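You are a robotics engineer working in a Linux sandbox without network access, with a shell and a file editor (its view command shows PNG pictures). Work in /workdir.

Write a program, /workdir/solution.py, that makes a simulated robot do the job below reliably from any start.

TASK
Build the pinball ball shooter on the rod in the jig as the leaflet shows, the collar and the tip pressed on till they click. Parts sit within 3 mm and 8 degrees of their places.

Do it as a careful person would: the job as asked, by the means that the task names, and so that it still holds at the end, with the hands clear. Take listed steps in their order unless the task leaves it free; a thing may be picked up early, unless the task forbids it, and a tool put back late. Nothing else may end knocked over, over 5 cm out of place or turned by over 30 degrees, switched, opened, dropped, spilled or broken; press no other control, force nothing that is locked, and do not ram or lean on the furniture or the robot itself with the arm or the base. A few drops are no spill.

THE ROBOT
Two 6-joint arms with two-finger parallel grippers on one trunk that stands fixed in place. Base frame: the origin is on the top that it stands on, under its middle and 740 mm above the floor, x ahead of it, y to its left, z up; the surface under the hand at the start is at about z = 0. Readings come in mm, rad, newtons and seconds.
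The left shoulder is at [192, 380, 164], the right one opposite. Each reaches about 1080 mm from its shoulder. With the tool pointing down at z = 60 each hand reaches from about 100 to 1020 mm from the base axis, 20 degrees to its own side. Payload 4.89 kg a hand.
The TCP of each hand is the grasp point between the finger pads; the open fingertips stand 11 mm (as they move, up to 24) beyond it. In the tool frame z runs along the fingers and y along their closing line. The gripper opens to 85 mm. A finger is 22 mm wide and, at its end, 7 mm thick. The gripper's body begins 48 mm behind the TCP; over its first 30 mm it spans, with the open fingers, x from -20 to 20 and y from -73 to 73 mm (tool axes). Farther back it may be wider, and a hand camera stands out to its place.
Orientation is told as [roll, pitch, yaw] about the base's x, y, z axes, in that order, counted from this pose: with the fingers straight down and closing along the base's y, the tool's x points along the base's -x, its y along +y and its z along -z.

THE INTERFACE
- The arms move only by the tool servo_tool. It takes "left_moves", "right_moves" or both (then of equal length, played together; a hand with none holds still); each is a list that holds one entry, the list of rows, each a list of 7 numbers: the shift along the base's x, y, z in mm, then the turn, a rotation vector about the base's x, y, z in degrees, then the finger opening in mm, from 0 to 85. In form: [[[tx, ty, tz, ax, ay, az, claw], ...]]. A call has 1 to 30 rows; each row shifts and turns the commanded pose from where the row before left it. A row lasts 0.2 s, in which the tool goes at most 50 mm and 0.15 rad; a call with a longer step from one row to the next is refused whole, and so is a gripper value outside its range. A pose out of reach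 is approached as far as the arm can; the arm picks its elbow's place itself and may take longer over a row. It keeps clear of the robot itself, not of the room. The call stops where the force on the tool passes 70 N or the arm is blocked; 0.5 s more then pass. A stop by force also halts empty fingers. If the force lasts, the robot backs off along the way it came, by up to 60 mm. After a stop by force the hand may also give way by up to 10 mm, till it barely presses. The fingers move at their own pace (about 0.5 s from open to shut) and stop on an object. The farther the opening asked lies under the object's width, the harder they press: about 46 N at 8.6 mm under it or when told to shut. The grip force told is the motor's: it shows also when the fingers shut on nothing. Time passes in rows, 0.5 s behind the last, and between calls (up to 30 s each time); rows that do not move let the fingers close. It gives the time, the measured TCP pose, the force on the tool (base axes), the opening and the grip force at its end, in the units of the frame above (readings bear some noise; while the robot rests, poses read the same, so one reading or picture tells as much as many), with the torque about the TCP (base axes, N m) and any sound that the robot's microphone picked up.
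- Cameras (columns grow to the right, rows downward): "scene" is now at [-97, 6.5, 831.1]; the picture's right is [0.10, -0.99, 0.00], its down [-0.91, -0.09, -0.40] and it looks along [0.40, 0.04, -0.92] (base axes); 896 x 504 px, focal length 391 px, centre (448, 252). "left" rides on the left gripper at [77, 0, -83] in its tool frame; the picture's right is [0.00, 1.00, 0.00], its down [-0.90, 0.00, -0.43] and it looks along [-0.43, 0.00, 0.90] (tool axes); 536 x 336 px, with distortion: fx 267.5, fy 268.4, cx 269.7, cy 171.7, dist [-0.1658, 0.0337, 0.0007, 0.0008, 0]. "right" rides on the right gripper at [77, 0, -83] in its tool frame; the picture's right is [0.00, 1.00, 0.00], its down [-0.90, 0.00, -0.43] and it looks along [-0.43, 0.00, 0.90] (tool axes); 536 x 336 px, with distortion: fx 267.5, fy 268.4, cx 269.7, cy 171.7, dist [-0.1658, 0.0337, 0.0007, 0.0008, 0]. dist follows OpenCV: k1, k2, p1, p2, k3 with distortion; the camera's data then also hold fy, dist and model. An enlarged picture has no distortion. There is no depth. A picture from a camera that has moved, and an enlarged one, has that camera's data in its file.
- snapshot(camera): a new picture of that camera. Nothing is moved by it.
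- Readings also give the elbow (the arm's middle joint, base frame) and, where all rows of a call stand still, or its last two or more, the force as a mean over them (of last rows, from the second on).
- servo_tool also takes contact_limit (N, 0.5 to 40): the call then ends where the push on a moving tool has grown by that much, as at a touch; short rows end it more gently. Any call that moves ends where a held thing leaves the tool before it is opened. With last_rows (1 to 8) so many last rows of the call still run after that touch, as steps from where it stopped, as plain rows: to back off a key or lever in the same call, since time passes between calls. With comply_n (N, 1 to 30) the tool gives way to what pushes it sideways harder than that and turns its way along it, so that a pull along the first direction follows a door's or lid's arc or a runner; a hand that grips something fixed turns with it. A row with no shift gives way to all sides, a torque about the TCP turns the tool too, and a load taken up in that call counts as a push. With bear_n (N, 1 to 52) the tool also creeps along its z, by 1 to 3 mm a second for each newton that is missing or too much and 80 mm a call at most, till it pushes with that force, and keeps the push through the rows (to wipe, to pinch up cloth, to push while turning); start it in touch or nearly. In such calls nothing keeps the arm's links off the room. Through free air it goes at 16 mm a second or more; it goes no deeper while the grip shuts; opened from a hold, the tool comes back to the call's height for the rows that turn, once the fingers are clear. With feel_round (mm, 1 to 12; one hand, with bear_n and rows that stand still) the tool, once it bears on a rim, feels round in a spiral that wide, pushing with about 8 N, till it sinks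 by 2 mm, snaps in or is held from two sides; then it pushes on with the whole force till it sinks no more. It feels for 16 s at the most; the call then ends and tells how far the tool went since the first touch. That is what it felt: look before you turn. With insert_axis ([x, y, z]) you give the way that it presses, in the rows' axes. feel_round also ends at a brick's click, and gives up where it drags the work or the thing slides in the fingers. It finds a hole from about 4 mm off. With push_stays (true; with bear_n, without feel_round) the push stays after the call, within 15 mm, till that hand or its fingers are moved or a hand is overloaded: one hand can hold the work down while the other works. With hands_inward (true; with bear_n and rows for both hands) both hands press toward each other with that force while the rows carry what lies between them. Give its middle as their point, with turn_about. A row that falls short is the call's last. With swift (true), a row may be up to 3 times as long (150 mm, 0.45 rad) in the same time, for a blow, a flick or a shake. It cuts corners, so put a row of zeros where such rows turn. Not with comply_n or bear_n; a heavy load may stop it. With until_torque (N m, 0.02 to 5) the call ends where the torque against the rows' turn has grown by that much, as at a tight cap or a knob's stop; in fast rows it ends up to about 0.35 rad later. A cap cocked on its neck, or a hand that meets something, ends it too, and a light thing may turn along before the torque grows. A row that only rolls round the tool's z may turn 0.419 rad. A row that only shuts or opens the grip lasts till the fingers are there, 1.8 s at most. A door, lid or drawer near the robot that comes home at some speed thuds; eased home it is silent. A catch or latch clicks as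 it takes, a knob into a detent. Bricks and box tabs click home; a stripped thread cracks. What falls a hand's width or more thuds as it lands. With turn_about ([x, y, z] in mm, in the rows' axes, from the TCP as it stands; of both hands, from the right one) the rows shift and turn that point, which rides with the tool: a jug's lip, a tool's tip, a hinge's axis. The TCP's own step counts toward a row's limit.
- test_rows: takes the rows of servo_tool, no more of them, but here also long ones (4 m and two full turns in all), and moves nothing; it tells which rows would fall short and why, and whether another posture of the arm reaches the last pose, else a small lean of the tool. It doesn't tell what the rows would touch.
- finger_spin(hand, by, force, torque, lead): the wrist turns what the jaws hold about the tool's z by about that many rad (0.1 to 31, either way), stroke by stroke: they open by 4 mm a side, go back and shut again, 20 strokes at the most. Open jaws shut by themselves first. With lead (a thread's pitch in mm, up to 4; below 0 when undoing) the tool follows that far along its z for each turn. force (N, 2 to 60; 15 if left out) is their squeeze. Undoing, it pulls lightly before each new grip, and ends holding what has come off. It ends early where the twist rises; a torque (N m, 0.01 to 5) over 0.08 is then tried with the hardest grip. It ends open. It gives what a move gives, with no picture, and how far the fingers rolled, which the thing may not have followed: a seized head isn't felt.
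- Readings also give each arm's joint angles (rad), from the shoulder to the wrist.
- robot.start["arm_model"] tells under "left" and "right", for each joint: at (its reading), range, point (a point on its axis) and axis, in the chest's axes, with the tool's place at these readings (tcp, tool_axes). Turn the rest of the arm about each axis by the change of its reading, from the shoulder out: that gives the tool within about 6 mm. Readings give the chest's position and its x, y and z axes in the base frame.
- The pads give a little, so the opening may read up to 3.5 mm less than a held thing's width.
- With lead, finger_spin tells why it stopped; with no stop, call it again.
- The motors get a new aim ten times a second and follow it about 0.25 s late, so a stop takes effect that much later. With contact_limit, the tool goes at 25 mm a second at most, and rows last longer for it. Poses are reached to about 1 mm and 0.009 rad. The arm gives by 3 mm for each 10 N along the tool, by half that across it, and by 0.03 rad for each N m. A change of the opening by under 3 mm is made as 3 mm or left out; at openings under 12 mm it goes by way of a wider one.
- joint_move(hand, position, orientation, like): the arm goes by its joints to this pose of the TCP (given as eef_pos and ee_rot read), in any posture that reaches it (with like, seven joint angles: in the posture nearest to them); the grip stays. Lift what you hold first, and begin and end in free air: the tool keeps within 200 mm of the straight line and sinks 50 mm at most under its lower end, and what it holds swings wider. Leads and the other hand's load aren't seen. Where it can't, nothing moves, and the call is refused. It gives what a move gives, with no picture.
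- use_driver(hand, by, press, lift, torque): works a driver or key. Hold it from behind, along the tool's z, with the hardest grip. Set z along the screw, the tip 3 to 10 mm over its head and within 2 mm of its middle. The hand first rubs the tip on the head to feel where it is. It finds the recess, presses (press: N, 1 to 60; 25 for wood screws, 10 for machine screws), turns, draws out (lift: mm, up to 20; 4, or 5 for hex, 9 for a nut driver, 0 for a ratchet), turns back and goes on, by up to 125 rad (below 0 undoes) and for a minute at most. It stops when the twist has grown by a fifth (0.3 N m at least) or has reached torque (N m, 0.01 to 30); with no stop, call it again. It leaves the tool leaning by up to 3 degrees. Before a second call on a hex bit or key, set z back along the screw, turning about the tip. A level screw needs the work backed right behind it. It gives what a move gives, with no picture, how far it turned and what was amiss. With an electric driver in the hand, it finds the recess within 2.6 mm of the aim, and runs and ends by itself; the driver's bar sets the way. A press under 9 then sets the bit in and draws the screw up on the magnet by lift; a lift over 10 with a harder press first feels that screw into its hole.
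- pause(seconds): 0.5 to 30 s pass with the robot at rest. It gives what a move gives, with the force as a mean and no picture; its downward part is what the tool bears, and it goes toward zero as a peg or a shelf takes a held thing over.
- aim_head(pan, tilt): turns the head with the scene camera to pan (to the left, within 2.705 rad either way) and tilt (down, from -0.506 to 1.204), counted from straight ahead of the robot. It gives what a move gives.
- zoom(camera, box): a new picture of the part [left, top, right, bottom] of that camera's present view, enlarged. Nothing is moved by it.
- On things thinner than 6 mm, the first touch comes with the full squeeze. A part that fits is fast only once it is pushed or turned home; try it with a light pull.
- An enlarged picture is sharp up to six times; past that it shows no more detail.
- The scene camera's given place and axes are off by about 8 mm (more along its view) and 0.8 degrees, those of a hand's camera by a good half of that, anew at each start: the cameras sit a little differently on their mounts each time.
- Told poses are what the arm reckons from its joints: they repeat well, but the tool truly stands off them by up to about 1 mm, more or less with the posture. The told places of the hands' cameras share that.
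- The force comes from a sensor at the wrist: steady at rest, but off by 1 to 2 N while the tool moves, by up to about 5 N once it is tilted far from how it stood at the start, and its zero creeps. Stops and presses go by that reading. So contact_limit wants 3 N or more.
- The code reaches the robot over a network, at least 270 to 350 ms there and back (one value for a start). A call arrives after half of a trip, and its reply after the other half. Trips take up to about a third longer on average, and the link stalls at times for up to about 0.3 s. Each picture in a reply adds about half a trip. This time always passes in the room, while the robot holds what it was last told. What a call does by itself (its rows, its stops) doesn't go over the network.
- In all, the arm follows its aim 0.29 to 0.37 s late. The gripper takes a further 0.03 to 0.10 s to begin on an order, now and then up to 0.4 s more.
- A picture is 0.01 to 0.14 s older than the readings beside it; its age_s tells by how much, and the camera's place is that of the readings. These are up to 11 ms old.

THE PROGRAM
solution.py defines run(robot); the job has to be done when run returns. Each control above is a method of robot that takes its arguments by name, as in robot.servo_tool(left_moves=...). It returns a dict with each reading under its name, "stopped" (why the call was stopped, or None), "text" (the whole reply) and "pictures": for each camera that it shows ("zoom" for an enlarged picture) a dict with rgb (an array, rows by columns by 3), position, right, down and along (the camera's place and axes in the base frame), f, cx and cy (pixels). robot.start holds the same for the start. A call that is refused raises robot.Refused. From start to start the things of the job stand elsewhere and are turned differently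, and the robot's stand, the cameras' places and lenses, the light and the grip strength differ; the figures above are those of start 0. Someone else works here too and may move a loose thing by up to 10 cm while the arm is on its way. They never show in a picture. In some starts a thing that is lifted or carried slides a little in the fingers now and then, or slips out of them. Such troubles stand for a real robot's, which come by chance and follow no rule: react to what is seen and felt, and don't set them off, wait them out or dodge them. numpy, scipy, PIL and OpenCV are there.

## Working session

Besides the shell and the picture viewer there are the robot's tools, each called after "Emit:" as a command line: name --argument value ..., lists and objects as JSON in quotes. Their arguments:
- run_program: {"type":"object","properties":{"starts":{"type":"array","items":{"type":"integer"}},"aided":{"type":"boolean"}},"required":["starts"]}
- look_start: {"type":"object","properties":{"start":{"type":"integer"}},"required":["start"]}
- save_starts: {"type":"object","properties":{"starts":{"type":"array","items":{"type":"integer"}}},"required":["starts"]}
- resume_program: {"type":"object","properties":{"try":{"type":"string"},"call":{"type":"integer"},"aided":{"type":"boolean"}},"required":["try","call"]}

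Start 0 reads:
clock: 0.0
left_eef_pos: [309.6, 782.3, 331.9]
left_ee_rot: [0.002, 0.0, 0.0]
left_wrist_force: [0.0, 0.0, 0.0]
left_torque: [0.0, 0.0, 0.0]
left_opening: 85.0
left_grasp_force: 0.0
left_joint angles: [-1.278, -0.173, 0.0, 1.766, 1.595, 1.571, -1.278]
left_elbow: [44.9, 348.1, 583.0]
right_eef_pos: [467.3, 83.1, 326.0]
right_ee_rot: [0.0, 0.0, 0.0]
right_wrist_force: [0.0, 0.0, 0.0]
right_torque: [0.0, 0.0, 0.0]
right_opening: 85.0
right_grasp_force: 0.1
right_joint angles: [0.682, 0.339, 0.0, 1.223, 1.562, 1.571, 0.681]
right_elbow: [165.1, -325.9, 565.0]
chest position: [0.0, 0.0, 163.9]
chest axes: [[1.0, 0.0, 0.0], [0.0, 1.0, 0.0], [0.0, 0.0, 1.0]]
head pan, tilt: [0.103, 1.157]
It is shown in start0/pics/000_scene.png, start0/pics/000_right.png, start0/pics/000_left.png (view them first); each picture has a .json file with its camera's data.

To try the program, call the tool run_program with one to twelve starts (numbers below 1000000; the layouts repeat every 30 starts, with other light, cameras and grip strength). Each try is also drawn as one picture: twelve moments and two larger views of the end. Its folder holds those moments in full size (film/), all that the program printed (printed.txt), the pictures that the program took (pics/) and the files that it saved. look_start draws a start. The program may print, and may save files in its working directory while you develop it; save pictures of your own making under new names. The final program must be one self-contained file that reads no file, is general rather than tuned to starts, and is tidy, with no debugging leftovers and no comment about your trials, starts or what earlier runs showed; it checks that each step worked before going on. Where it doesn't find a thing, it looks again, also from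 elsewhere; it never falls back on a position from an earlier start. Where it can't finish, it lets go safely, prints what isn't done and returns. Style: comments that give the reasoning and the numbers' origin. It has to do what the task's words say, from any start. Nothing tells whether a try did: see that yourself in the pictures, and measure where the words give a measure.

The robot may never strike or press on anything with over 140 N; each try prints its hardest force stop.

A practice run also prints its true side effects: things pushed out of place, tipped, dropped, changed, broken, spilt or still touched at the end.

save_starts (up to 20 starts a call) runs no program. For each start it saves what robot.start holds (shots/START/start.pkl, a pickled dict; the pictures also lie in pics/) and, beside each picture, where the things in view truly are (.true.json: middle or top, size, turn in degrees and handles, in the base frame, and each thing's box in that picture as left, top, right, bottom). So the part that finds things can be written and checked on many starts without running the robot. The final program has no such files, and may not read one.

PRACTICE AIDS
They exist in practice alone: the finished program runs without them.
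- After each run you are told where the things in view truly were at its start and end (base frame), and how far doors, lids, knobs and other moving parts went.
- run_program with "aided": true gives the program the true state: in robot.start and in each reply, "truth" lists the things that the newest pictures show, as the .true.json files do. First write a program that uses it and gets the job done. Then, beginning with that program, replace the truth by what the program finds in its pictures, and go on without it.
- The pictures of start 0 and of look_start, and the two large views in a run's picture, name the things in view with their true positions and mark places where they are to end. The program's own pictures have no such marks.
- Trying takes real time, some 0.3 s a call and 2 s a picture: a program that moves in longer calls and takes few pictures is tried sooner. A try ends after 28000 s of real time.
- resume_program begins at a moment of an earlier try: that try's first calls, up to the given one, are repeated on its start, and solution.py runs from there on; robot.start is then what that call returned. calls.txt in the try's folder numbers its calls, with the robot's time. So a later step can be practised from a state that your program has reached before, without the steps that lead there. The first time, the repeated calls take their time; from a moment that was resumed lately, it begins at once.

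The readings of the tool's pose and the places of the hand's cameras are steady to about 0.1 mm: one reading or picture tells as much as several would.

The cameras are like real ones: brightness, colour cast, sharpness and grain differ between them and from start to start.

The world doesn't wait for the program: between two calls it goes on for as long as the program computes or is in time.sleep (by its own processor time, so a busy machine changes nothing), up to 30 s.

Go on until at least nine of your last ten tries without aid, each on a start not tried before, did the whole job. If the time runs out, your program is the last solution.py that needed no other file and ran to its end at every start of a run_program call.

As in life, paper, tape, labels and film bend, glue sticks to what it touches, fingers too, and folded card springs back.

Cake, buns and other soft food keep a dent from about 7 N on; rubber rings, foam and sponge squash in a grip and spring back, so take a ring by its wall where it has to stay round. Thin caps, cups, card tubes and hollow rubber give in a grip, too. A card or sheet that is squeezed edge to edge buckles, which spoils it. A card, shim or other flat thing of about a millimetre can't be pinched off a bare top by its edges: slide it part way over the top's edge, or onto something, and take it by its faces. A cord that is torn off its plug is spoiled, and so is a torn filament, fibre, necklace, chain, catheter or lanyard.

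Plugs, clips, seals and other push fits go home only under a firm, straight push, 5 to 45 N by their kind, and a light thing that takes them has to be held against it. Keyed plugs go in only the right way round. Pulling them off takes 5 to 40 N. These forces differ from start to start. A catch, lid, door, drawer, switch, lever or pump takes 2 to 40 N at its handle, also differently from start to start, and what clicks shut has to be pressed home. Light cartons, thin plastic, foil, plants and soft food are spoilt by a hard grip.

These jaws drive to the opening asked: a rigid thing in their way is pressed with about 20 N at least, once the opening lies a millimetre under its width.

```bash
cd /workdir; ls -laR . | head -50; for f in start0/pics/*.json; do echo $f; cat $f; echo; done; nproc; free -g; python3 -c "import cv2, scipy, numpy; print(cv2.__version__, scipy.__version__, numpy.__version__)"; pip list 2>/dev/null
```

```text
.:
total 16
drwxr-xr-x  4 agent agent 4096 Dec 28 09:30 .
drwxr-xr-x 22 root  root  4096 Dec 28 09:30 ..
drwxr-xr-x  2 agent agent 4096 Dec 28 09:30 pics
drwxr-xr-x  3 agent agent 4096 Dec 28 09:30 start0

./pics:
total 8
drwxr-xr-x 2 agent agent 4096 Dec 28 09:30 .
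drwxr-xr-x 4 agent agent 4096 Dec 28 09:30 ..

./start0:
total 12
drwxr-xr-x 3 agent agent 4096 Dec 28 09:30 .
drwxr-xr-x 4 agent agent 4096 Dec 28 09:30 ..
drwxr-xr-x 2 agent agent 4096 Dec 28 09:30 pics

./start0/pics:
total 1264
drwxr-xr-x 2 agent agent   4096 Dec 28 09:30 .
drwxr-xr-x 3 agent agent   4096 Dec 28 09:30 ..
-rw-r--r-- 1 agent agent    271 Jan  1  1970 000_left.json
-rw-r--r-- 1 agent agent 256281 Jan  1  1970 000_left.png
-rw-r--r-- 1 agent agent    270 Jan  1  1970 000_right.json
-rw-r--r-- 1 agent agent 277621 Jan  1  1970 000_right.png
-rw-r--r-- 1 agent agent    193 Jan  1  1970 000_scene.json
-rw-r--r-- 1 agent agent 736310 Jan  1  1970 000_scene.png
start0/pics/000_left.json
{"position": [232.5, 781.8, 413.6], "right": [-0.0003, 1.0, 0.0024], "down": [0.9028, -0.0008, 0.4301], "along": [0.4301, 0.0023, -0.9028], "f": 267.5, "cx": 269.7, "cy": 171.7, "fy": 268.4, "dist": [-0.1658, 0.0337, 0.0007, 0.0008, 0], "model": "radial", "age_s": 0.027}
start0/pics/000_right.json
{"position": [390.4, 83.7, 410.0], "right": [-0.0004, 1.0, 0.0011], "down": [0.9029, -0.0001, 0.4299], "along": [0.4299, 0.0012, -0.9029], "f": 267.5, "cx": 269.7, "cy": 171.7, "fy": 268.4, "dist": [-0.1658, 0.0337, 0.0007, 0.0008, 0], "model": "radial", "age_s": 0.018}
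start0/pics/000_scene.json
{"position": [-97.0, 6.5, 831.1], "right": [0.1033, -0.9947, 0.0], "down": [-0.9108, -0.0945, -0.4019], "along": [0.3997, 0.0415, -0.9157], "f": 390.6, "cx": 448.0, "cy": 252.0, "age_s": 0.025}
2
               total        used        free      shared  buff/cache   available
Mem:               3           0           3           0           0           3
Swap:              0           0           0
4.12.0 1.16.1 2.3.5
```

View /workdir/start0/pics/000_scene.png

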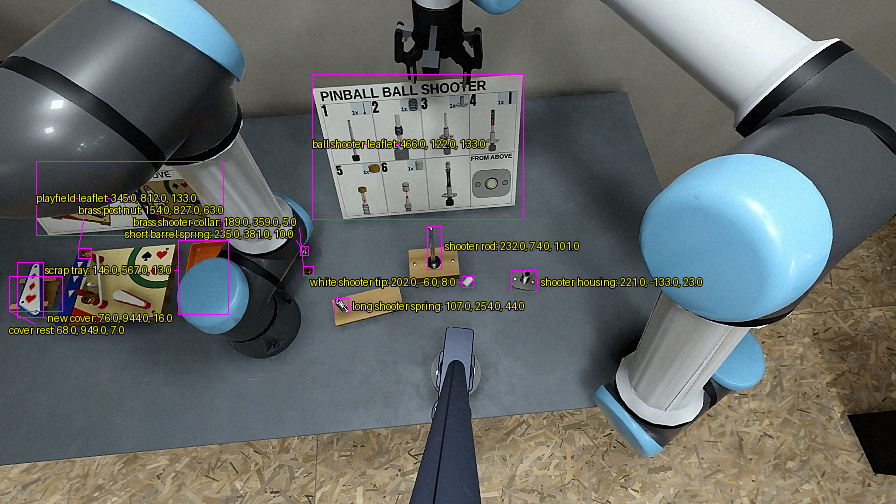

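View /workdir/start0/pics/000_right.png

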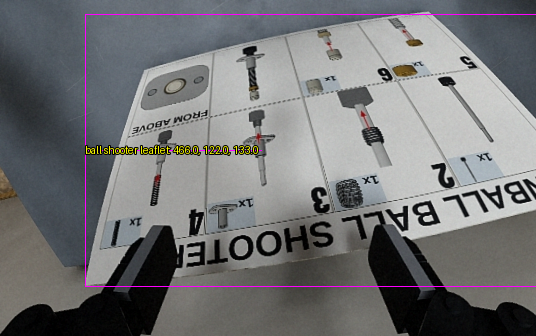

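View /workdir/start0/pics/000_left.png

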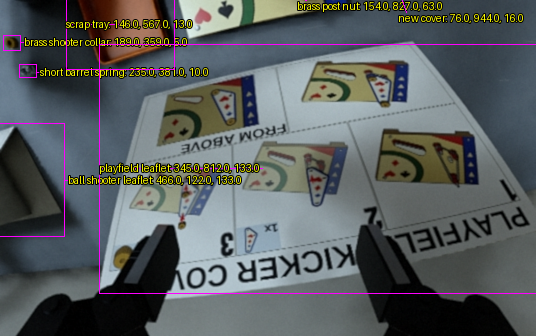

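Emit:
save_starts --starts '[0,1,2,3,4,5,6,7,8,9,10,11,12,13,14,15,16,17,18,19]'

```text
shots/0: start.pkl, pics/000_scene.true.json, pics/000_right.true.json, pics/000_left.true.json
shots/1: start.pkl, pics/000_scene.true.json, pics/000_right.true.json, pics/000_left.true.json
shots/2: start.pkl, pics/000_scene.true.json, pics/000_right.true.json, pics/000_left.true.json
shots/3: start.pkl, pics/000_scene.true.json, pics/000_right.true.json, pics/000_left.true.json
shots/4: start.pkl, pics/000_scene.true.json, pics/000_right.true.json, pics/000_left.true.json
shots/5: start.pkl, pics/000_scene.true.json, pics/000_right.true.json, pics/000_left.true.json
shots/6: start.pkl, pics/000_scene.true.json, pics/000_right.true.json, pics/000_left.true.json
shots/7: start.pkl, pics/000_scene.true.json, pics/000_right.true.json, pics/000_left.true.json
shots/8: start.pkl, pics/000_scene.true.json, pics/000_right.true.json, pics/000_left.true.json
shots/9: start.pkl, pics/000_scene.true.json, pics/000_right.true.json, pics/000_left.true.json
shots/10: start.pkl, pics/000_scene.true.json, pics/000_right.true.json, pics/000_left.true.json
shots/11: start.pkl, pics/000_scene.true.json, pics/000_right.true.json, pics/000_left.true.json
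shots/12: start.pkl, pics/000_scene.true.json, pics/000_right.true.json, pics/000_left.true.json
shots/13: start.pkl, pics/000_scene.true.json, pics/000_right.true.json, pics/000_left.true.json
shots/14: start.pkl, pics/000_scene.true.json, pics/000_right.true.json, pics/000_left.true.json
shots/15: start.pkl, pics/000_scene.true.json, pics/000_right.true.json, pics/000_left.true.json
shots/16: start.pkl, pics/000_scene.true.json, pics/000_right.true.json, pics/000_left.true.json
shots/17: start.pkl, pics/000_scene.true.json, pics/000_right.true.json, pics/000_left.true.json
shots/18: start.pkl, pics/000_scene.true.json, pics/000_right.true.json, pics/000_left.true.json
shots/19: start.pkl, pics/000_scene.true.json, pics/000_right.true.json, pics/000_left.true.json
```

Emit:
look_start --start 1

```text
clock: 0.0
left_eef_pos: [163.0, 803.2, 320.7]
left_ee_rot: [-0.002, 0.0, 0.0]
left_wrist_force: [0.0, 0.0, 0.0]
left_torque: [0.0, 0.0, 0.0]
left_opening: 85.2
left_grasp_force: 0.0
left_joint angles: [-1.653, -0.281, 0.0, 1.876, 1.593, 1.571, -1.653]
left_elbow: [77.2, 303.0, 572.0]
right_eef_pos: [467.3, 84.2, 339.4]
right_ee_rot: [0.0, 0.0, 0.0]
right_wrist_force: [0.0, 0.0, 0.0]
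right_torque: [0.0, 0.0, 0.0]
right_opening: 85.2
right_grasp_force: 0.0
right_joint angles: [0.682, 0.342, 0.0, 1.185, 1.527, 1.571, 0.682]
right_elbow: [166.2, -324.9, 564.0]
chest position: [-0.0, -0.1, 164.1]
chest axes: [[1.0, 0.0, 0.0], [0.0, 1.0, 0.0], [0.0, 0.0, 1.0]]
pictures: runs/002_start1/pics/000_scene.png, runs/002_start1/pics/000_right.png, runs/002_start1/pics/000_left.png
```

Emit:
save_starts --starts '[20,21,22,23,24,25,26,27,28,29,30,31,32,33,34,35,36,37,38,39]'

```text
shots/20: start.pkl, pics/000_scene.true.json, pics/000_right.true.json, pics/000_left.true.json
shots/21: start.pkl, pics/000_scene.true.json, pics/000_right.true.json, pics/000_left.true.json
shots/22: start.pkl, pics/000_scene.true.json, pics/000_right.true.json, pics/000_left.true.json
shots/23: start.pkl, pics/000_scene.true.json, pics/000_right.true.json, pics/000_left.true.json
shots/24: start.pkl, pics/000_scene.true.json, pics/000_right.true.json, pics/000_left.true.json
shots/25: start.pkl, pics/000_scene.true.json, pics/000_right.true.json, pics/000_left.true.json
shots/26: start.pkl, pics/000_scene.true.json, pics/000_right.true.json, pics/000_left.true.json
shots/27: start.pkl, pics/000_scene.true.json, pics/000_right.true.json, pics/000_left.true.json
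shots/28: start.pkl, pics/000_scene.true.json, pics/000_right.true.json, pics/000_left.true.json
shots/29: start.pkl, pics/000_scene.true.json, pics/000_right.true.json, pics/000_left.true.json
shots/30: start.pkl, pics/000_scene.true.json, pics/000_right.true.json, pics/000_left.true.json
shots/31: start.pkl, pics/000_scene.true.json, pics/000_right.true.json, pics/000_left.true.json
shots/32: start.pkl, pics/000_scene.true.json, pics/000_right.true.json, pics/000_left.true.json
shots/33: start.pkl, pics/000_scene.true.json, pics/000_right.true.json, pics/000_left.true.json
shots/34: start.pkl, pics/000_scene.true.json, pics/000_right.true.json, pics/000_left.true.json
shots/35: start.pkl, pics/000_scene.true.json, pics/000_right.true.json, pics/000_left.true.json
shots/36: start.pkl, pics/000_scene.true.json, pics/000_right.true.json, pics/000_left.true.json
shots/37: start.pkl, pics/000_scene.true.json, pics/000_right.true.json, pics/000_left.true.json
shots/38: start.pkl, pics/000_scene.true.json, pics/000_right.true.json, pics/000_left.true.json
shots/39: start.pkl, pics/000_scene.true.json, pics/000_right.true.json, pics/000_left.true.json
```

```bash
cd /workdir; ls shots/0 shots/0/pics; cat shots/0/pics/000_scene.true.json; echo; python3 -c "
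import pickle
d=pickle.load(open('shots/0/start.pkl','rb'))
for k,v in d.items():
    if k=='pictures':
        for c,p in v.items(): print(c,{a:(b if a!='rgb' else b.shape) for a,b in p.items()})
    else: print(k,':',v)
"
```

```text
shots/0:
pics
start.pkl

shots/0/pics:
000_left.json
000_left.png
000_left.true.json
000_right.json
000_right.png
000_right.true.json
000_scene.json
000_scene.png
000_scene.true.json
{"time_s": 0.0, "things": [{"name": "short barrel spring", "centre": [235.0, 381.0, 10.0], "size": [18.0, 18.0, 19.0], "yaw": -39.0, "tilt": 0, "foot_top_z": [0.0, 19.0], "box": [300, 246, 308, 255]}, {"name": "shooter housing", "centre": [221.0, -133.0, 23.0], "size": [56.0, 44.0, 45.0], "yaw": -95.0, "tilt": 0, "foot_top_z": [0.0, 45.0], "box": [511, 270, 537, 291]}, {"name": "long shooter spring", "centre": [107.0, 254.0, 44.0], "size": [14.0, 14.0, 67.0], "yaw": -69.0, "tilt": 0, "foot_top_z": [10.0, 77.0], "box": [334, 298, 348, 313]}, {"name": "brass shooter collar", "centre": [189.0, 359.0, 5.0], "size": [18.0, 18.0, 10.0], "yaw": 2.0, "tilt": 0, "foot_top_z": [0.0, 10.0], "box": [303, 266, 313, 275]}, {"name": "white shooter tip", "centre": [202.0, -6.0, 8.0], "size": [16.0, 16.0, 22.0], "yaw": 146.0, "tilt": 90, "foot_top_z": [0.0, 16.0], "box": [462, 276, 473, 287]}, {"name": "ball shooter leaflet", "centre": [466.0, 122.0, 133.0], "size": [420.0, 193.0, 265.0], "yaw": -78.0, "tilt": 0, "foot_top_z": [0.0, 265.0], "box": [312, 74, 523, 219]}, {"name": "playfield leaflet", "centre": [345.0, 812.0, 133.0], "size": [420.0, 193.0, 265.0], "yaw": -78.0, "tilt": 0, "foot_top_z": [0.0, 265.0], "box": [36, 161, 223, 235]}, {"name": "brass post nut", "centre": [154.0, 827.0, 63.0], "size": [20.0, 20.0, 14.0], "yaw": -78.0, "tilt": 0, "foot_top_z": [56.0, 70.0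], "box": [78, 248, 91, 258]}, {"name": "shooter rod", "centre": [232.0, 74.0, 101.0], "size": [32.0, 32.0, 190.0], "yaw": -78.0, "tilt": 0, "foot_top_z": [6.0, 196.0], "box": [427, 226, 441, 269]}, {"name": "scrap tray", "centre": [146.0, 567.0, 13.0], "size": [110.0, 170.0, 25.0], "yaw": -78.0, "tilt": 0, "foot_top_z": [0.0, 25.0], "box": [178, 240, 228, 314]}, {"name": "new cover", "centre": [76.0, 944.0, 16.0], "size": [59.0, 131.0, 3.0], "yaw": -78.0, "tilt": 0, "foot_top_z": [14.0, 17.0], "box": [17, 262, 43, 317]}, {"name": "cover rest", "centre": [68.0, 949.0, 7.0], "size": [80.0, 72.0, 14.0], "yaw": -78.0, "tilt": 0, "foot_top_z": [0.0, 14.0], "box": [9, 276, 62, 311]}]}
stopped : None
text : clock: 0.0
left_eef_pos: [309.6, 782.3, 331.9]
left_ee_rot: [0.002, 0.0, 0.0]
left_wrist_force: [0.0, 0.0, 0.0]
left_torque: [0.0, 0.0, 0.0]
left_opening: 85.0
left_grasp_force: 0.0
left_joint angles: [-1.278, -0.173, 0.0, 1.766, 1.595, 1.571, -1.278]
left_elbow: [44.9, 348.1, 583.0]
right_eef_pos: [467.3, 83.1, 326.0]
right_ee_rot: [0.0, 0.0, 0.0]
right_wrist_force: [0.0, 0.0, 0.0]
right_torque: [0.0, 0.0, 0.0]
right_opening: 85.0
right_grasp_force: 0.1
right_joint angles: [0.682, 0.339, 0.0, 1.223, 1.562, 1.571, 0.681]
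right_elbow: [165.1, -325.9, 565.0]
chest position: [0.0, 0.0, 163.9]
chest axes: [[1.0, 0.0, 0.0], [0.0, 1.0, 0.0], [0.0, 0.0, 1.0]]
head pan, tilt: [0.103, 1.157]
clock : 0.0
left_eef_pos : [309.6, 782.3, 331.9]
left_ee_rot : [0.002, 0.0, 0.0]
left_wrist_force : [0.0, 0.0, 0.0]
left_torque : [0.0, 0.0, 0.0]
left_opening : 85.0
left_grasp_force : 0.0
left_joint angles : [-1.278, -0.173, 0.0, 1.766, 1.595, 1.571, -1.278]
left_elbow : [44.9, 348.1, 583.0]
right_eef_pos : [467.3, 83.1, 326.0]
right_ee_rot : [0.0, 0.0, 0.0]
right_wrist_force : [0.0, 0.0, 0.0]
right_torque : [0.0, 0.0, 0.0]
right_opening : 85.0
right_grasp_force : 0.1
right_joint angles : [0.682, 0.339, 0.0, 1.223, 1.562, 1.571, 0.681]
right_elbow : [165.1, -325.9, 565.0]
chest position : [0.0, 0.0, 163.9]
chest axes : [[1.0, 0.0, 0.0], [0.0, 1.0, 0.0], [0.0, 0.0, 1.0]]
head pan, tilt : [0.103, 1.157]
scene {'position': array([-97. ,   6.5, 831.1]), 'right': array([ 0.1033, -0.9947,  0.    ]), 'down': array([-0.9108, -0.0945, -0.4019]), 'along': array([ 0.3997,  0.0415, -0.9157]), 'f': 390.6, 'cx': 448.0, 'cy': 252.0, 'age_s': 0.025, 'rgb': (504, 896, 3)}
right {'position': array([390.4,  83.7, 410. ]), 'right': array([-4.0e-04,  1.0e+00,  1.1e-03]), 'down': array([ 9.029e-01, -1.000e-04,  4.299e-01]), 'along': array([ 0.4299,  0.0012, -0.9029]), 'f': 267.5, 'cx': 269.7, 'cy': 171.7, 'fy': 268.4, 'dist': array([-0.1658,  0.0337,  0.0007,  0.0008,  0.    ]), 'model': 'radial', 'age_s': 0.018, 'rgb': (336, 536, 3)}
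left {'position': array([232.5, 781.8, 413.6]), 'right': array([-3.0e-04,  1.0e+00,  2.4e-03]), 'down': array([ 9.028e-01, -8.000e-04,  4.301e-01]), 'along': array([ 0.4301,  0.0023, -0.9028]), 'f': 267.5, 'cx': 269.7, 'cy': 171.7, 'fy': 268.4, 'dist': array([-0.1658,  0.0337,  0.0007,  0.0008,  0.    ]), 'model': 'radial', 'age_s': 0.027, 'rgb': (336, 536, 3)}
arm_model : {'left': {'at': [-1.27671, -0.17314, 0.0, 1.76662, 1.59453, 1.57132, -1.27688], 'range': [[-2.96706, 2.96706], [-1.65806, 1.95477], [0.0, 0.0], [0.03491, 2.86234], [-1.15192, 4.76475], [-2.96706, 2.96706], [-3.05433, 3.05433]], 'point': [[60.0, 420.0, 0.0], [192.1, 380.0, 0.0], [192.1, 380.0, 0.0], [45.5, 347.9, 418.7], [159.1, 723.0, 409.8], [280.6, 686.2, 409.8], [309.6, 782.0, 309.9]], 'axis': [[0.0, 0.0, -1.0], [-0.9571, 0.2899, 0.0], [0.0, 0.0, 0.0], [-0.9571, 0.2899, 0.0], [0.9571, -0.2899, 0.0], [0.2899, 0.9571, 0.001], [0.0002, -0.0011, 1.0]], 'slides': [False, False, False, False, False, False, False], 'tcp': [309.6, 782.2, 167.8], 'tool_axes': [[-1.0, 0.0002, 0.0002], [0.0002, 1.0, 0.0011], [-0.0002, 0.0011, -1.0]]}, 'right': {'at': [0.68155, 0.33877, 0.0, 1.22365, 1.56207, 1.57045, 0.68138], 'range': [[-2.96706, 2.96706], [-1.65806, 1.95477], [0.0, 0.0], [0.03491, 2.86234], [-1.15192, 4.76475], [-2.96706, 2.96706], [-3.05433, 3.05433]], 'point': [[60.0, -420.0, 0.0], [-26.9, -312.8, 0.0], [-26.9, -312.8, 0.0], [165.3, -325.6, 400.9], [469.7, -78.6, 404.2], [389.7, 20.0, 404.2], [467.3, 83.0, 304.1]], 'axis': [[0.0, 0.0, 1.0], [-0.63, 0.7766, 0.0], [0.0, 0.0, 0.0], [-0.63, 0.7766, 0.0], [0.63, -0.7766, 0.0], [-0.7766, -0.63, 0.0003], [-0.0004, 0.0, -1.0]], 'slides': [False, False, False, False, False, False, False], 'tcp': [467.3, 83.0, 162.1], 'tool_axes': [[-1.0, -0.0001, 0.0004], [-0.0001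, 1.0, 0.0], [-0.0004, 0.0, -1.0]]}}
```

View /workdir/runs/002_start1/pics/000_scene.png

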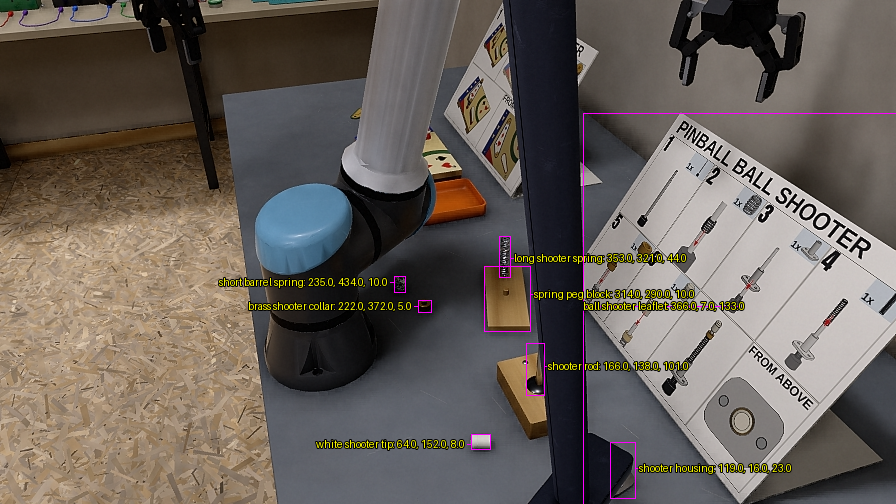

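```bash
cd /workdir; mkdir -p tools view; cat > tools/summ.py <<'E'
import pickle, json, numpy as np
for s in range(40):
    d=pickle.load(open(f'shots/{s}/start.pkl','rb'))
    th={}
    for c in ['scene','left','right']:
        for t in json.load(open(f'shots/{s}/pics/000_{c}.true.json'))['things']:
            th[t['name']]=t
    p=d['pictures']['scene']
    print(s,'cam',p['position'],p['along'],p['f'],p['rgb'].shape,'head',d.get('head pan, tilt'),'L',d['left_eef_pos'],'R',d['right_eef_pos'], d['chest position'], d['arm_model']['left']['point'][0], d['arm_model']['right']['point'][0])
    for n in ['shooter rod','short barrel spring','shooter housing','long shooter spring','brass shooter collar','white shooter tip','ball shooter leaflet','spring peg block']:
        if n in th:
            t=th[n]; print('     ',n,t['centre'],t['size'],t['yaw'],t['tilt'])
    print('      other',[n for n in th if n not in ['shooter rod','short barrel spring','shooter housing','long shooter spring','brass shooter collar','white shooter tip','ball shooter leaflet','spring peg block']])
E
python3 tools/summ.py > view/summ.txt; head -130 view/summ.txt
python3 - <<'E'
import cv2, numpy as np
for k in range(0,30,6):
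    ims=[cv2.imread(f'/workdir/shots/{s}/pics/000_scene.png') for s in range(k,k+6)]
    ims=[cv2.putText(cv2.resize(i,(896,504)),str(s),(10,30),0,1,(0,0,255),2) for i,s in zip(ims,range(k,k+6))]
    cv2.imwrite(f'/workdir/view/m{k}.png',np.vstack([np.hstack(ims[i:i+2]) for i in (0,2,4)]))
E
```

```text
0 cam [-97.    6.5 831.1] [ 0.3997  0.0415 -0.9157] 390.6 (504, 896, 3) head [0.103, 1.157] L [309.6, 782.3, 331.9] R [467.3, 83.1, 326.0] [0.0, 0.0, 163.9] [60.0, 420.0, 0.0] [60.0, -420.0, 0.0]
      shooter rod [232.0, 74.0, 101.0] [32.0, 32.0, 190.0] -78.0 0
      short barrel spring [235.0, 381.0, 10.0] [18.0, 18.0, 19.0] -39.0 0
      shooter housing [221.0, -133.0, 23.0] [56.0, 44.0, 45.0] -95.0 0
      long shooter spring [107.0, 254.0, 44.0] [14.0, 14.0, 67.0] -69.0 0
      brass shooter collar [189.0, 359.0, 5.0] [18.0, 18.0, 10.0] 2.0 0
      white shooter tip [202.0, -6.0, 8.0] [16.0, 16.0, 22.0] 146.0 90
      ball shooter leaflet [466.0, 122.0, 133.0] [420.0, 193.0, 265.0] -78.0 0
      other ['playfield leaflet', 'brass post nut', 'scrap tray', 'new cover', 'cover rest']
1 cam [-383.3 -169.9  642. ] [ 0.6571  0.5163 -0.5492] 692.4 (504, 896, 3) head None L [163.0, 803.2, 320.7] R [467.3, 84.2, 339.4] [-0.0, -0.1, 164.1] [60.0, 420.0, 0.0] [60.0, -420.0, 0.0]
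      shooter rod [166.0, 138.0, 101.0] [32.0, 32.0, 190.0] -123.0 0
      short barrel spring [235.0, 434.0, 10.0] [18.0, 18.0, 19.0] 11.0 0
      shooter housing [119.0, 16.0, 23.0] [56.0, 44.0, 45.0] -107.0 0
      long shooter spring [353.0, 321.0, 44.0] [14.0, 14.0, 67.0] -142.0 0
      brass shooter collar [222.0, 372.0, 5.0] [18.0, 18.0, 10.0] -121.0 0
      white shooter tip [64.0, 152.0, 8.0] [16.0, 16.0, 22.0] 127.0 90
      ball shooter leaflet [366.0, 7.0, 133.0] [420.0, 193.0, 265.0] -123.0 0
      spring peg block [314.0, 290.0, 10.0] [150.0, 60.0, 20.0] -142.0 0
      other []
2 cam [-636.4 -335.3  905.5] [ 0.6693  0.4832 -0.5645] 692.4 (504, 896, 3) head None L [292.1, 767.5, 385.6] R [465.8, 87.9, 319.1] [-0.2, 0.2, 164.0] [60.0, 420.0, 0.0] [60.0, -420.0, 0.0]
      shooter rod [166.0, 138.0, 101.0] [32.0, 32.0, 190.0] -123.0 0
      shooter housing [46.0, 87.0, 23.0] [56.0, 44.0, 45.0] 79.0 0
      long shooter spring [337.0, 357.0, 44.0] [14.0, 14.0, 67.0] -113.0 0
      brass shooter collar [184.0, 326.0, 5.0] [18.0, 18.0, 10.0] -157.0 0
      white shooter tip [135.0, 282.0, 8.0] [16.0, 16.0, 22.0] 99.0 90
      ball shooter leaflet [366.0, 7.0, 133.0] [420.0, 193.0, 265.0] -123.0 0
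      spring peg block [317.0, 311.0, 10.0] [150.0, 60.0, 20.0] -113.0 0
      other []
3 cam [-790.  -546.   605.3] [ 0.6992  0.6123 -0.3691] 692.4 (504, 896, 3) head None L [454.1, 530.6, 306.5] R [384.6, 59.2, 338.7] [-0.1, -0.1, 163.8] [60.0, 420.0, 0.0] [60.0, -420.0, 0.0]
      short barrel spring [34.0, 275.0, 10.0] [18.0, 18.0, 19.0] -128.0 0
      shooter housing [40.0, -100.0, 23.0] [56.0, 44.0, 45.0] 155.0 0
      long shooter spring [249.0, 288.0, 44.0] [14.0, 14.0, 67.0] -123.0 0
      brass shooter collar [201.0, 372.0, 5.0] [18.0, 18.0, 10.0] 119.0 0
      white shooter tip [67.0, -33.0, 8.0] [16.0, 16.0, 22.0] -75.0 90
      ball shooter leaflet [316.0, -43.0, 133.0] [420.0, 193.0, 265.0] -123.0 0
      spring peg block [221.0, 247.0, 10.0] [150.0, 60.0, 20.0] -123.0 0
      other ['scrap tray', 'brass post nut', 'playfield leaflet', 'new cover']
4 cam [  34.5 -647.8  654.9] [ 0.2424  0.7472 -0.6189] 639.2 (504, 896, 3) head None L [460.6, 475.4, 321.0] R [387.8, 14.0, 378.4] [0.1, 0.0, 163.9] [60.0, 420.0, 0.0] [60.0, -420.0, 0.0]
      shooter rod [232.0, 74.0, 101.0] [32.0, 32.0, 190.0] -78.0 0
      short barrel spring [183.0, 204.0, 10.0] [18.0, 18.0, 19.0] -93.0 0
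      shooter housing [192.0, -227.0, 23.0] [56.0, 44.0, 45.0] -54.0 0
      long shooter spring [191.0, 346.0, 44.0] [14.0, 14.0, 67.0] -41.0 0
      brass shooter collar [126.0, 281.0, 5.0] [18.0, 18.0, 10.0] -151.0 0
      white shooter tip [227.0, -104.0, 8.0] [16.0, 16.0, 22.0] -72.0 90
      ball shooter leaflet [466.0, 122.0, 133.0] [420.0, 193.0, 265.0] -78.0 0
      spring peg block [228.0, 313.0, 10.0] [150.0, 60.0, 20.0] -41.0 0
      other ['playfield leaflet']
5 cam [  216.9 -1368.8   739.4] [ 0.0287  0.7928 -0.6088] 692.4 (504, 896, 3) head None L [385.0, -49.6, 297.9] R [207.6, -918.9, 291.2] [0.0, 0.1, 164.1] [60.0, 420.0, 0.0] [60.0, -420.0, 0.0]
      shooter rod [374.0, -633.0, 101.0] [32.0, 32.0, 190.0] -78.0 0
      short barrel spring [462.0, -359.0, 10.0] [18.0, 18.0, 19.0] -103.0 0
      shooter housing [220.0, -794.0, 23.0] [56.0, 44.0, 45.0] -45.0 0
      long shooter spring [331.0, -431.0, 44.0] [14.0, 14.0, 67.0] -102.0 0
      brass shooter collar [317.0, -504.0, 15.0] [18.0, 18.0, 10.0] 33.0 0
      white shooter tip [314.0, -676.0, 8.0] [16.0, 16.0, 22.0] -151.0 90
      other ['playfield leaflet', 'brass post nut', 'scrap tray', 'new cover', 'cover rest']
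6 cam [-89.3  20.6 840.2] [ 0.4992  0.1453 -0.8542] 321.3 (504, 896, 3) head [0.283, 1.025] L [320.9, 773.4, 316.7] R [384.8, 54.1, 293.5] [-0.0, -0.1, 163.9] [60.0, 420.0, 0.0] [60.0, -420.0, 0.0]
      shooter rod [232.0, 74.0, 101.0] [32.0, 32.0, 190.0] -78.0 0
      short barrel spring [289.0, 387.0, 10.0] [18.0, 18.0, 19.0] 51.0 0
      shooter housing [230.0, -104.0, 23.0] [56.0, 44.0, 45.0] -78.0 0
      long shooter spring [165.0, 268.0, 44.0] [14.0, 14.0, 67.0] -98.0 0
      brass shooter collar [106.0, 208.0, 5.0] [18.0, 18.0, 10.0] 19.0 0
      white shooter tip [182.0, -225.0, 8.0] [16.0, 16.0, 22.0] -135.0 90
      ball shooter leaflet [469.0, 119.0, 133.0] [420.0, 193.0, 265.0] -76.0 0
      spring peg block [158.0, 218.0, 10.0] [150.0, 60.0, 20.0] -98.0 0
      other ['playfield leaflet', 'brass post nut', 'scrap tray', 'new cover', 'cover rest']
7 cam [ 126.7 -790.7  470.7] [ 0.0274  0.9353 -0.3529] 692.4 (504, 896, 3) head None L [520.0, 440.5, 332.6] R [474.1, -24.4, 389.8] [0.0, 0.3, 163.9] [60.0, 420.0, 0.0] [60.0, -420.0, 0.0]
      shooter rod [232.0, 74.0, 101.0] [32.0, 32.0, 190.0] -78.0 0
      short barrel spring [157.0, 34.0, 10.0] [18.0, 18.0, 19.0] -84.0 0
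      shooter housing [149.0, -226.0, 23.0] [56.0, 44.0, 45.0] -140.0 0
      long shooter spring [212.0, 310.0, 44.0] [14.0, 14.0, 67.0] -96.0 0
      brass shooter collar [360.0, 386.0, 5.0] [18.0, 18.0, 10.0] -99.0 0
      white shooter tip [263.0, -86.0, 8.0] [16.0, 16.0, 22.0] 113.0 90
      ball shooter leaflet [466.0, 122.0, 133.0] [420.0, 193.0, 265.0] -78.0 0
      other []
8 cam [-111.2  101.1  935.5] [ 0.2597  0.0485 -0.9645] 640.5 (504, 896, 3) head None L [252.0, 295.8, 332.2] R [384.4, 55.1, 317.4] [0.1, -0.0, 163.9] [60.0, 420.0, 0.0] [60.0, -420.0, 0.0]
      shooter rod [197.0, 109.0, 101.0] [32.0, 32.0, 190.0] -78.0 0
      short barrel spring [116.0, 92.0, 10.0] [18.0, 18.0, 19.0] -109.0 0
      shooter housing [259.0, -19.0, 23.0] [56.0, 44.0, 45.0] -146.0 0
      long shooter spring [111.0, 278.0, 44.0] [14.0, 14.0, 67.0] -108.0 0
      brass shooter collar [230.0, 386.0, 5.0] [18.0, 18.0, 10.0] -143.0 0
      white shooter tip [205.0, -119.0, 8.0] [16.0, 16.0, 22.0] -112.0 90
      ball shooter leaflet [431.0, 157.0, 133.0] [420.0, 193.0, 265.0] -78.0 0
      spring peg block [96.0, 231.0, 10.0] [150.0, 60.0, 20.0] -108.0 0
      other []
9 cam [-542.9  -34.1  785.9] [ 0.6943  0.2738 -0.6655] 602.4 (504, 896, 3) head None L [272.8, 755.5, 340.2] R [471.5, 51.1, 296.7] [0.0, -0.0, 164.0] [60.0, 420.0, 0.0] [60.0, -420.0, 0.0]
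      shooter rod [116.0, 88.0, 101.0] [32.0, 32.0, 190.0] -123.0 0
      short barrel spring [304.0, 214.0, 10.0] [18.0, 18.0, 19.0] -125.0 0
      shooter housing [46.0, 164.0, 23.0] [56.0, 44.0, 45.0] -24.0 0
      long shooter spring [190.0, 297.0, 44.0] [14.0, 14.0, 67.0] -117.0 0
      brass shooter collar [239.0, 399.0, 5.0] [18.0, 18.0, 10.0] -19.0 0
      white shooter tip [2.0, -171.0, 8.0] [16.0, 16.0, 22.0] 125.0 90
      ball shooter leaflet [316.0, -43.0, 133.0] [420.0, 193.0, 265.0] -123.0 0
      other ['brass post nut', 'scrap tray']
10 cam [ -46.  -122.3 1001. ] [ 0.2557  0.2593 -0.9313] 407.6 (504, 896, 3) head None L [503.0, 418.9, 305.5] R [474.3, -16.4, 299.7] [-0.2, -0.1, 164.0] [60.0, 420.0, 0.0] [60.0, -420.0, 0.0]
      shooter rod [232.0, 74.0, 101.0] [32.0, 32.0, 190.0] -78.0 0
      short barrel spring [136.0, 122.0, 10.0] [18.0, 18.0, 19.0] -114.0 0
      shooter housing [184.0, -155.0, 23.0] [56.0, 44.0, 45.0] -49.0 0
      brass shooter collar [274.0, 342.0, 5.0] [18.0, 18.0, 10.0] -50.0 0
      white shooter tip [230.0, -236.0, 8.0] [16.0, 16.0, 22.0] 103.0 90
      ball shooter leaflet [466.0, 122.0, 133.0] [420.0, 193.0, 265.0] -78.0 0
      other []
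11 cam [ -50.3 -123.6 1102.1] [ 0.2586  0.1046 -0.9603] 504.6 (504, 896, 3) head None L [335.7, 195.6, 300.9] R [653.1, -281.7, 300.8] [0.1, 0.1, 163.9] [60.0, 420.0, 0.0] [60.0, -420.0, 0.0]
      shooter rod [232.0, 74.0, 101.0] [32.0, 32.0, 190.0] -78.0 0
      short barrel spring [124.0, 133.0, 10.0] [18.0, 18.0, 19.0] 161.0 0
      shooter housing [363.0, -192.0, 23.0] [56.0, 44.0, 45.0] 58.0 0
      brass shooter collar [83.0, -29.0, 5.0] [18.0, 18.0, 10.0] 59.0 0
      white shooter tip [273.0, -152.0, 8.0] [16.0, 16.0, 22.0] -178.0 90
      ball shooter leaflet [466.0, 122.0, 133.0] [420.0, 193.0, 265.0] -78.0 0
      spring peg block [57.0, 218.0, 10.0] [150.0, 60.0, 20.0] -97.0 0
      other []
12 cam [ 110.9 -735.   450. ] [ 0.1234  0.9252 -0.3589] 644.8 (504, 896, 3) head None L [504.9, 587.8, 347.5] R [385.3, 50.8, 349.2] [-0.1, -0.0, 164.0] [60.0, 420.0, 0.0] [60.0, -420.0, 0.0]
      shooter rod [232.0, 74.0, 101.0] [32.0, 32.0, 190.0] -78.0 0
      short barrel spring [323.0, 395.0, 10.0] [18.0, 18.0, 19.0] -54.0 0
      shooter housing [256.0, -199.0, 23.0] [56.0, 44.0, 45.0] -28.0 0
      long shooter spring [236.0, 359.0, 44.0] [14.0, 14.0, 67.0] -101.0 0
      brass shooter collar [87.0, 34.0, 5.0] [18.0, 18.0, 10.0] 152.0 0
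      white shooter tip [147.0, -11.0, 8.0] [16.0, 16.0, 22.0] 53.0 90
      ball shooter leaflet [466.0, 122.0, 133.0] [420.0, 193.0, 265.0] -78.0 0
      other ['playfield leaflet']
13 cam [ 108.5 -661.2  498.1] [ 0.1409  0.8894 -0.4348] 617.7 (504, 896, 3) head None L [382.4, 410.8, 309.0] R [560.6, 26.3, 309.9] [-0.0, -0.1, 164.0] [60.0, 420.0, 0.0] [60.0, -420.0, 0.0]
      shooter rod [232.0, 74.0, 101.0] [32.0, 32.0, 190.0] -78.0 0
      short barrel spring [136.0, 129.0, 10.0] [18.0, 18.0, 19.0] 97.0 0
      shooter housing [281.0, -173.0, 23.0] [56.0, 44.0, 45.0] 16.0 0
      long shooter spring [159.0, 316.0, 44.0] [14.0, 14.0, 67.0] -68.0 0
      brass shooter collar [167.0, 224.0, 15.0] [18.0, 18.0, 10.0] 69.0 0
      white shooter tip [228.0, -11.0, 8.0] [16.0, 16.0, 22.0] 11.0 90
      ball shooter leaflet [466.0, 122.0, 133.0] [420.0, 193.0, 265.0] -78.0 0
      spring peg block [178.0, 270.0, 10.0] [150.0, 60.0, 20.0] -68.0 0
      other ['scrap tray']
14 cam [   8.8 -368.8  996.2] [ 0.1329  0.5909 -0.7958] 471.3 (504, 896, 3) head None L [466.4, 645.4, 380.6] R [387.6, 28.3, 329.3] [0.0, 0.2, 164.1] [60.0, 420.0, 0.0] [60.0, -420.0, 0.0]
```

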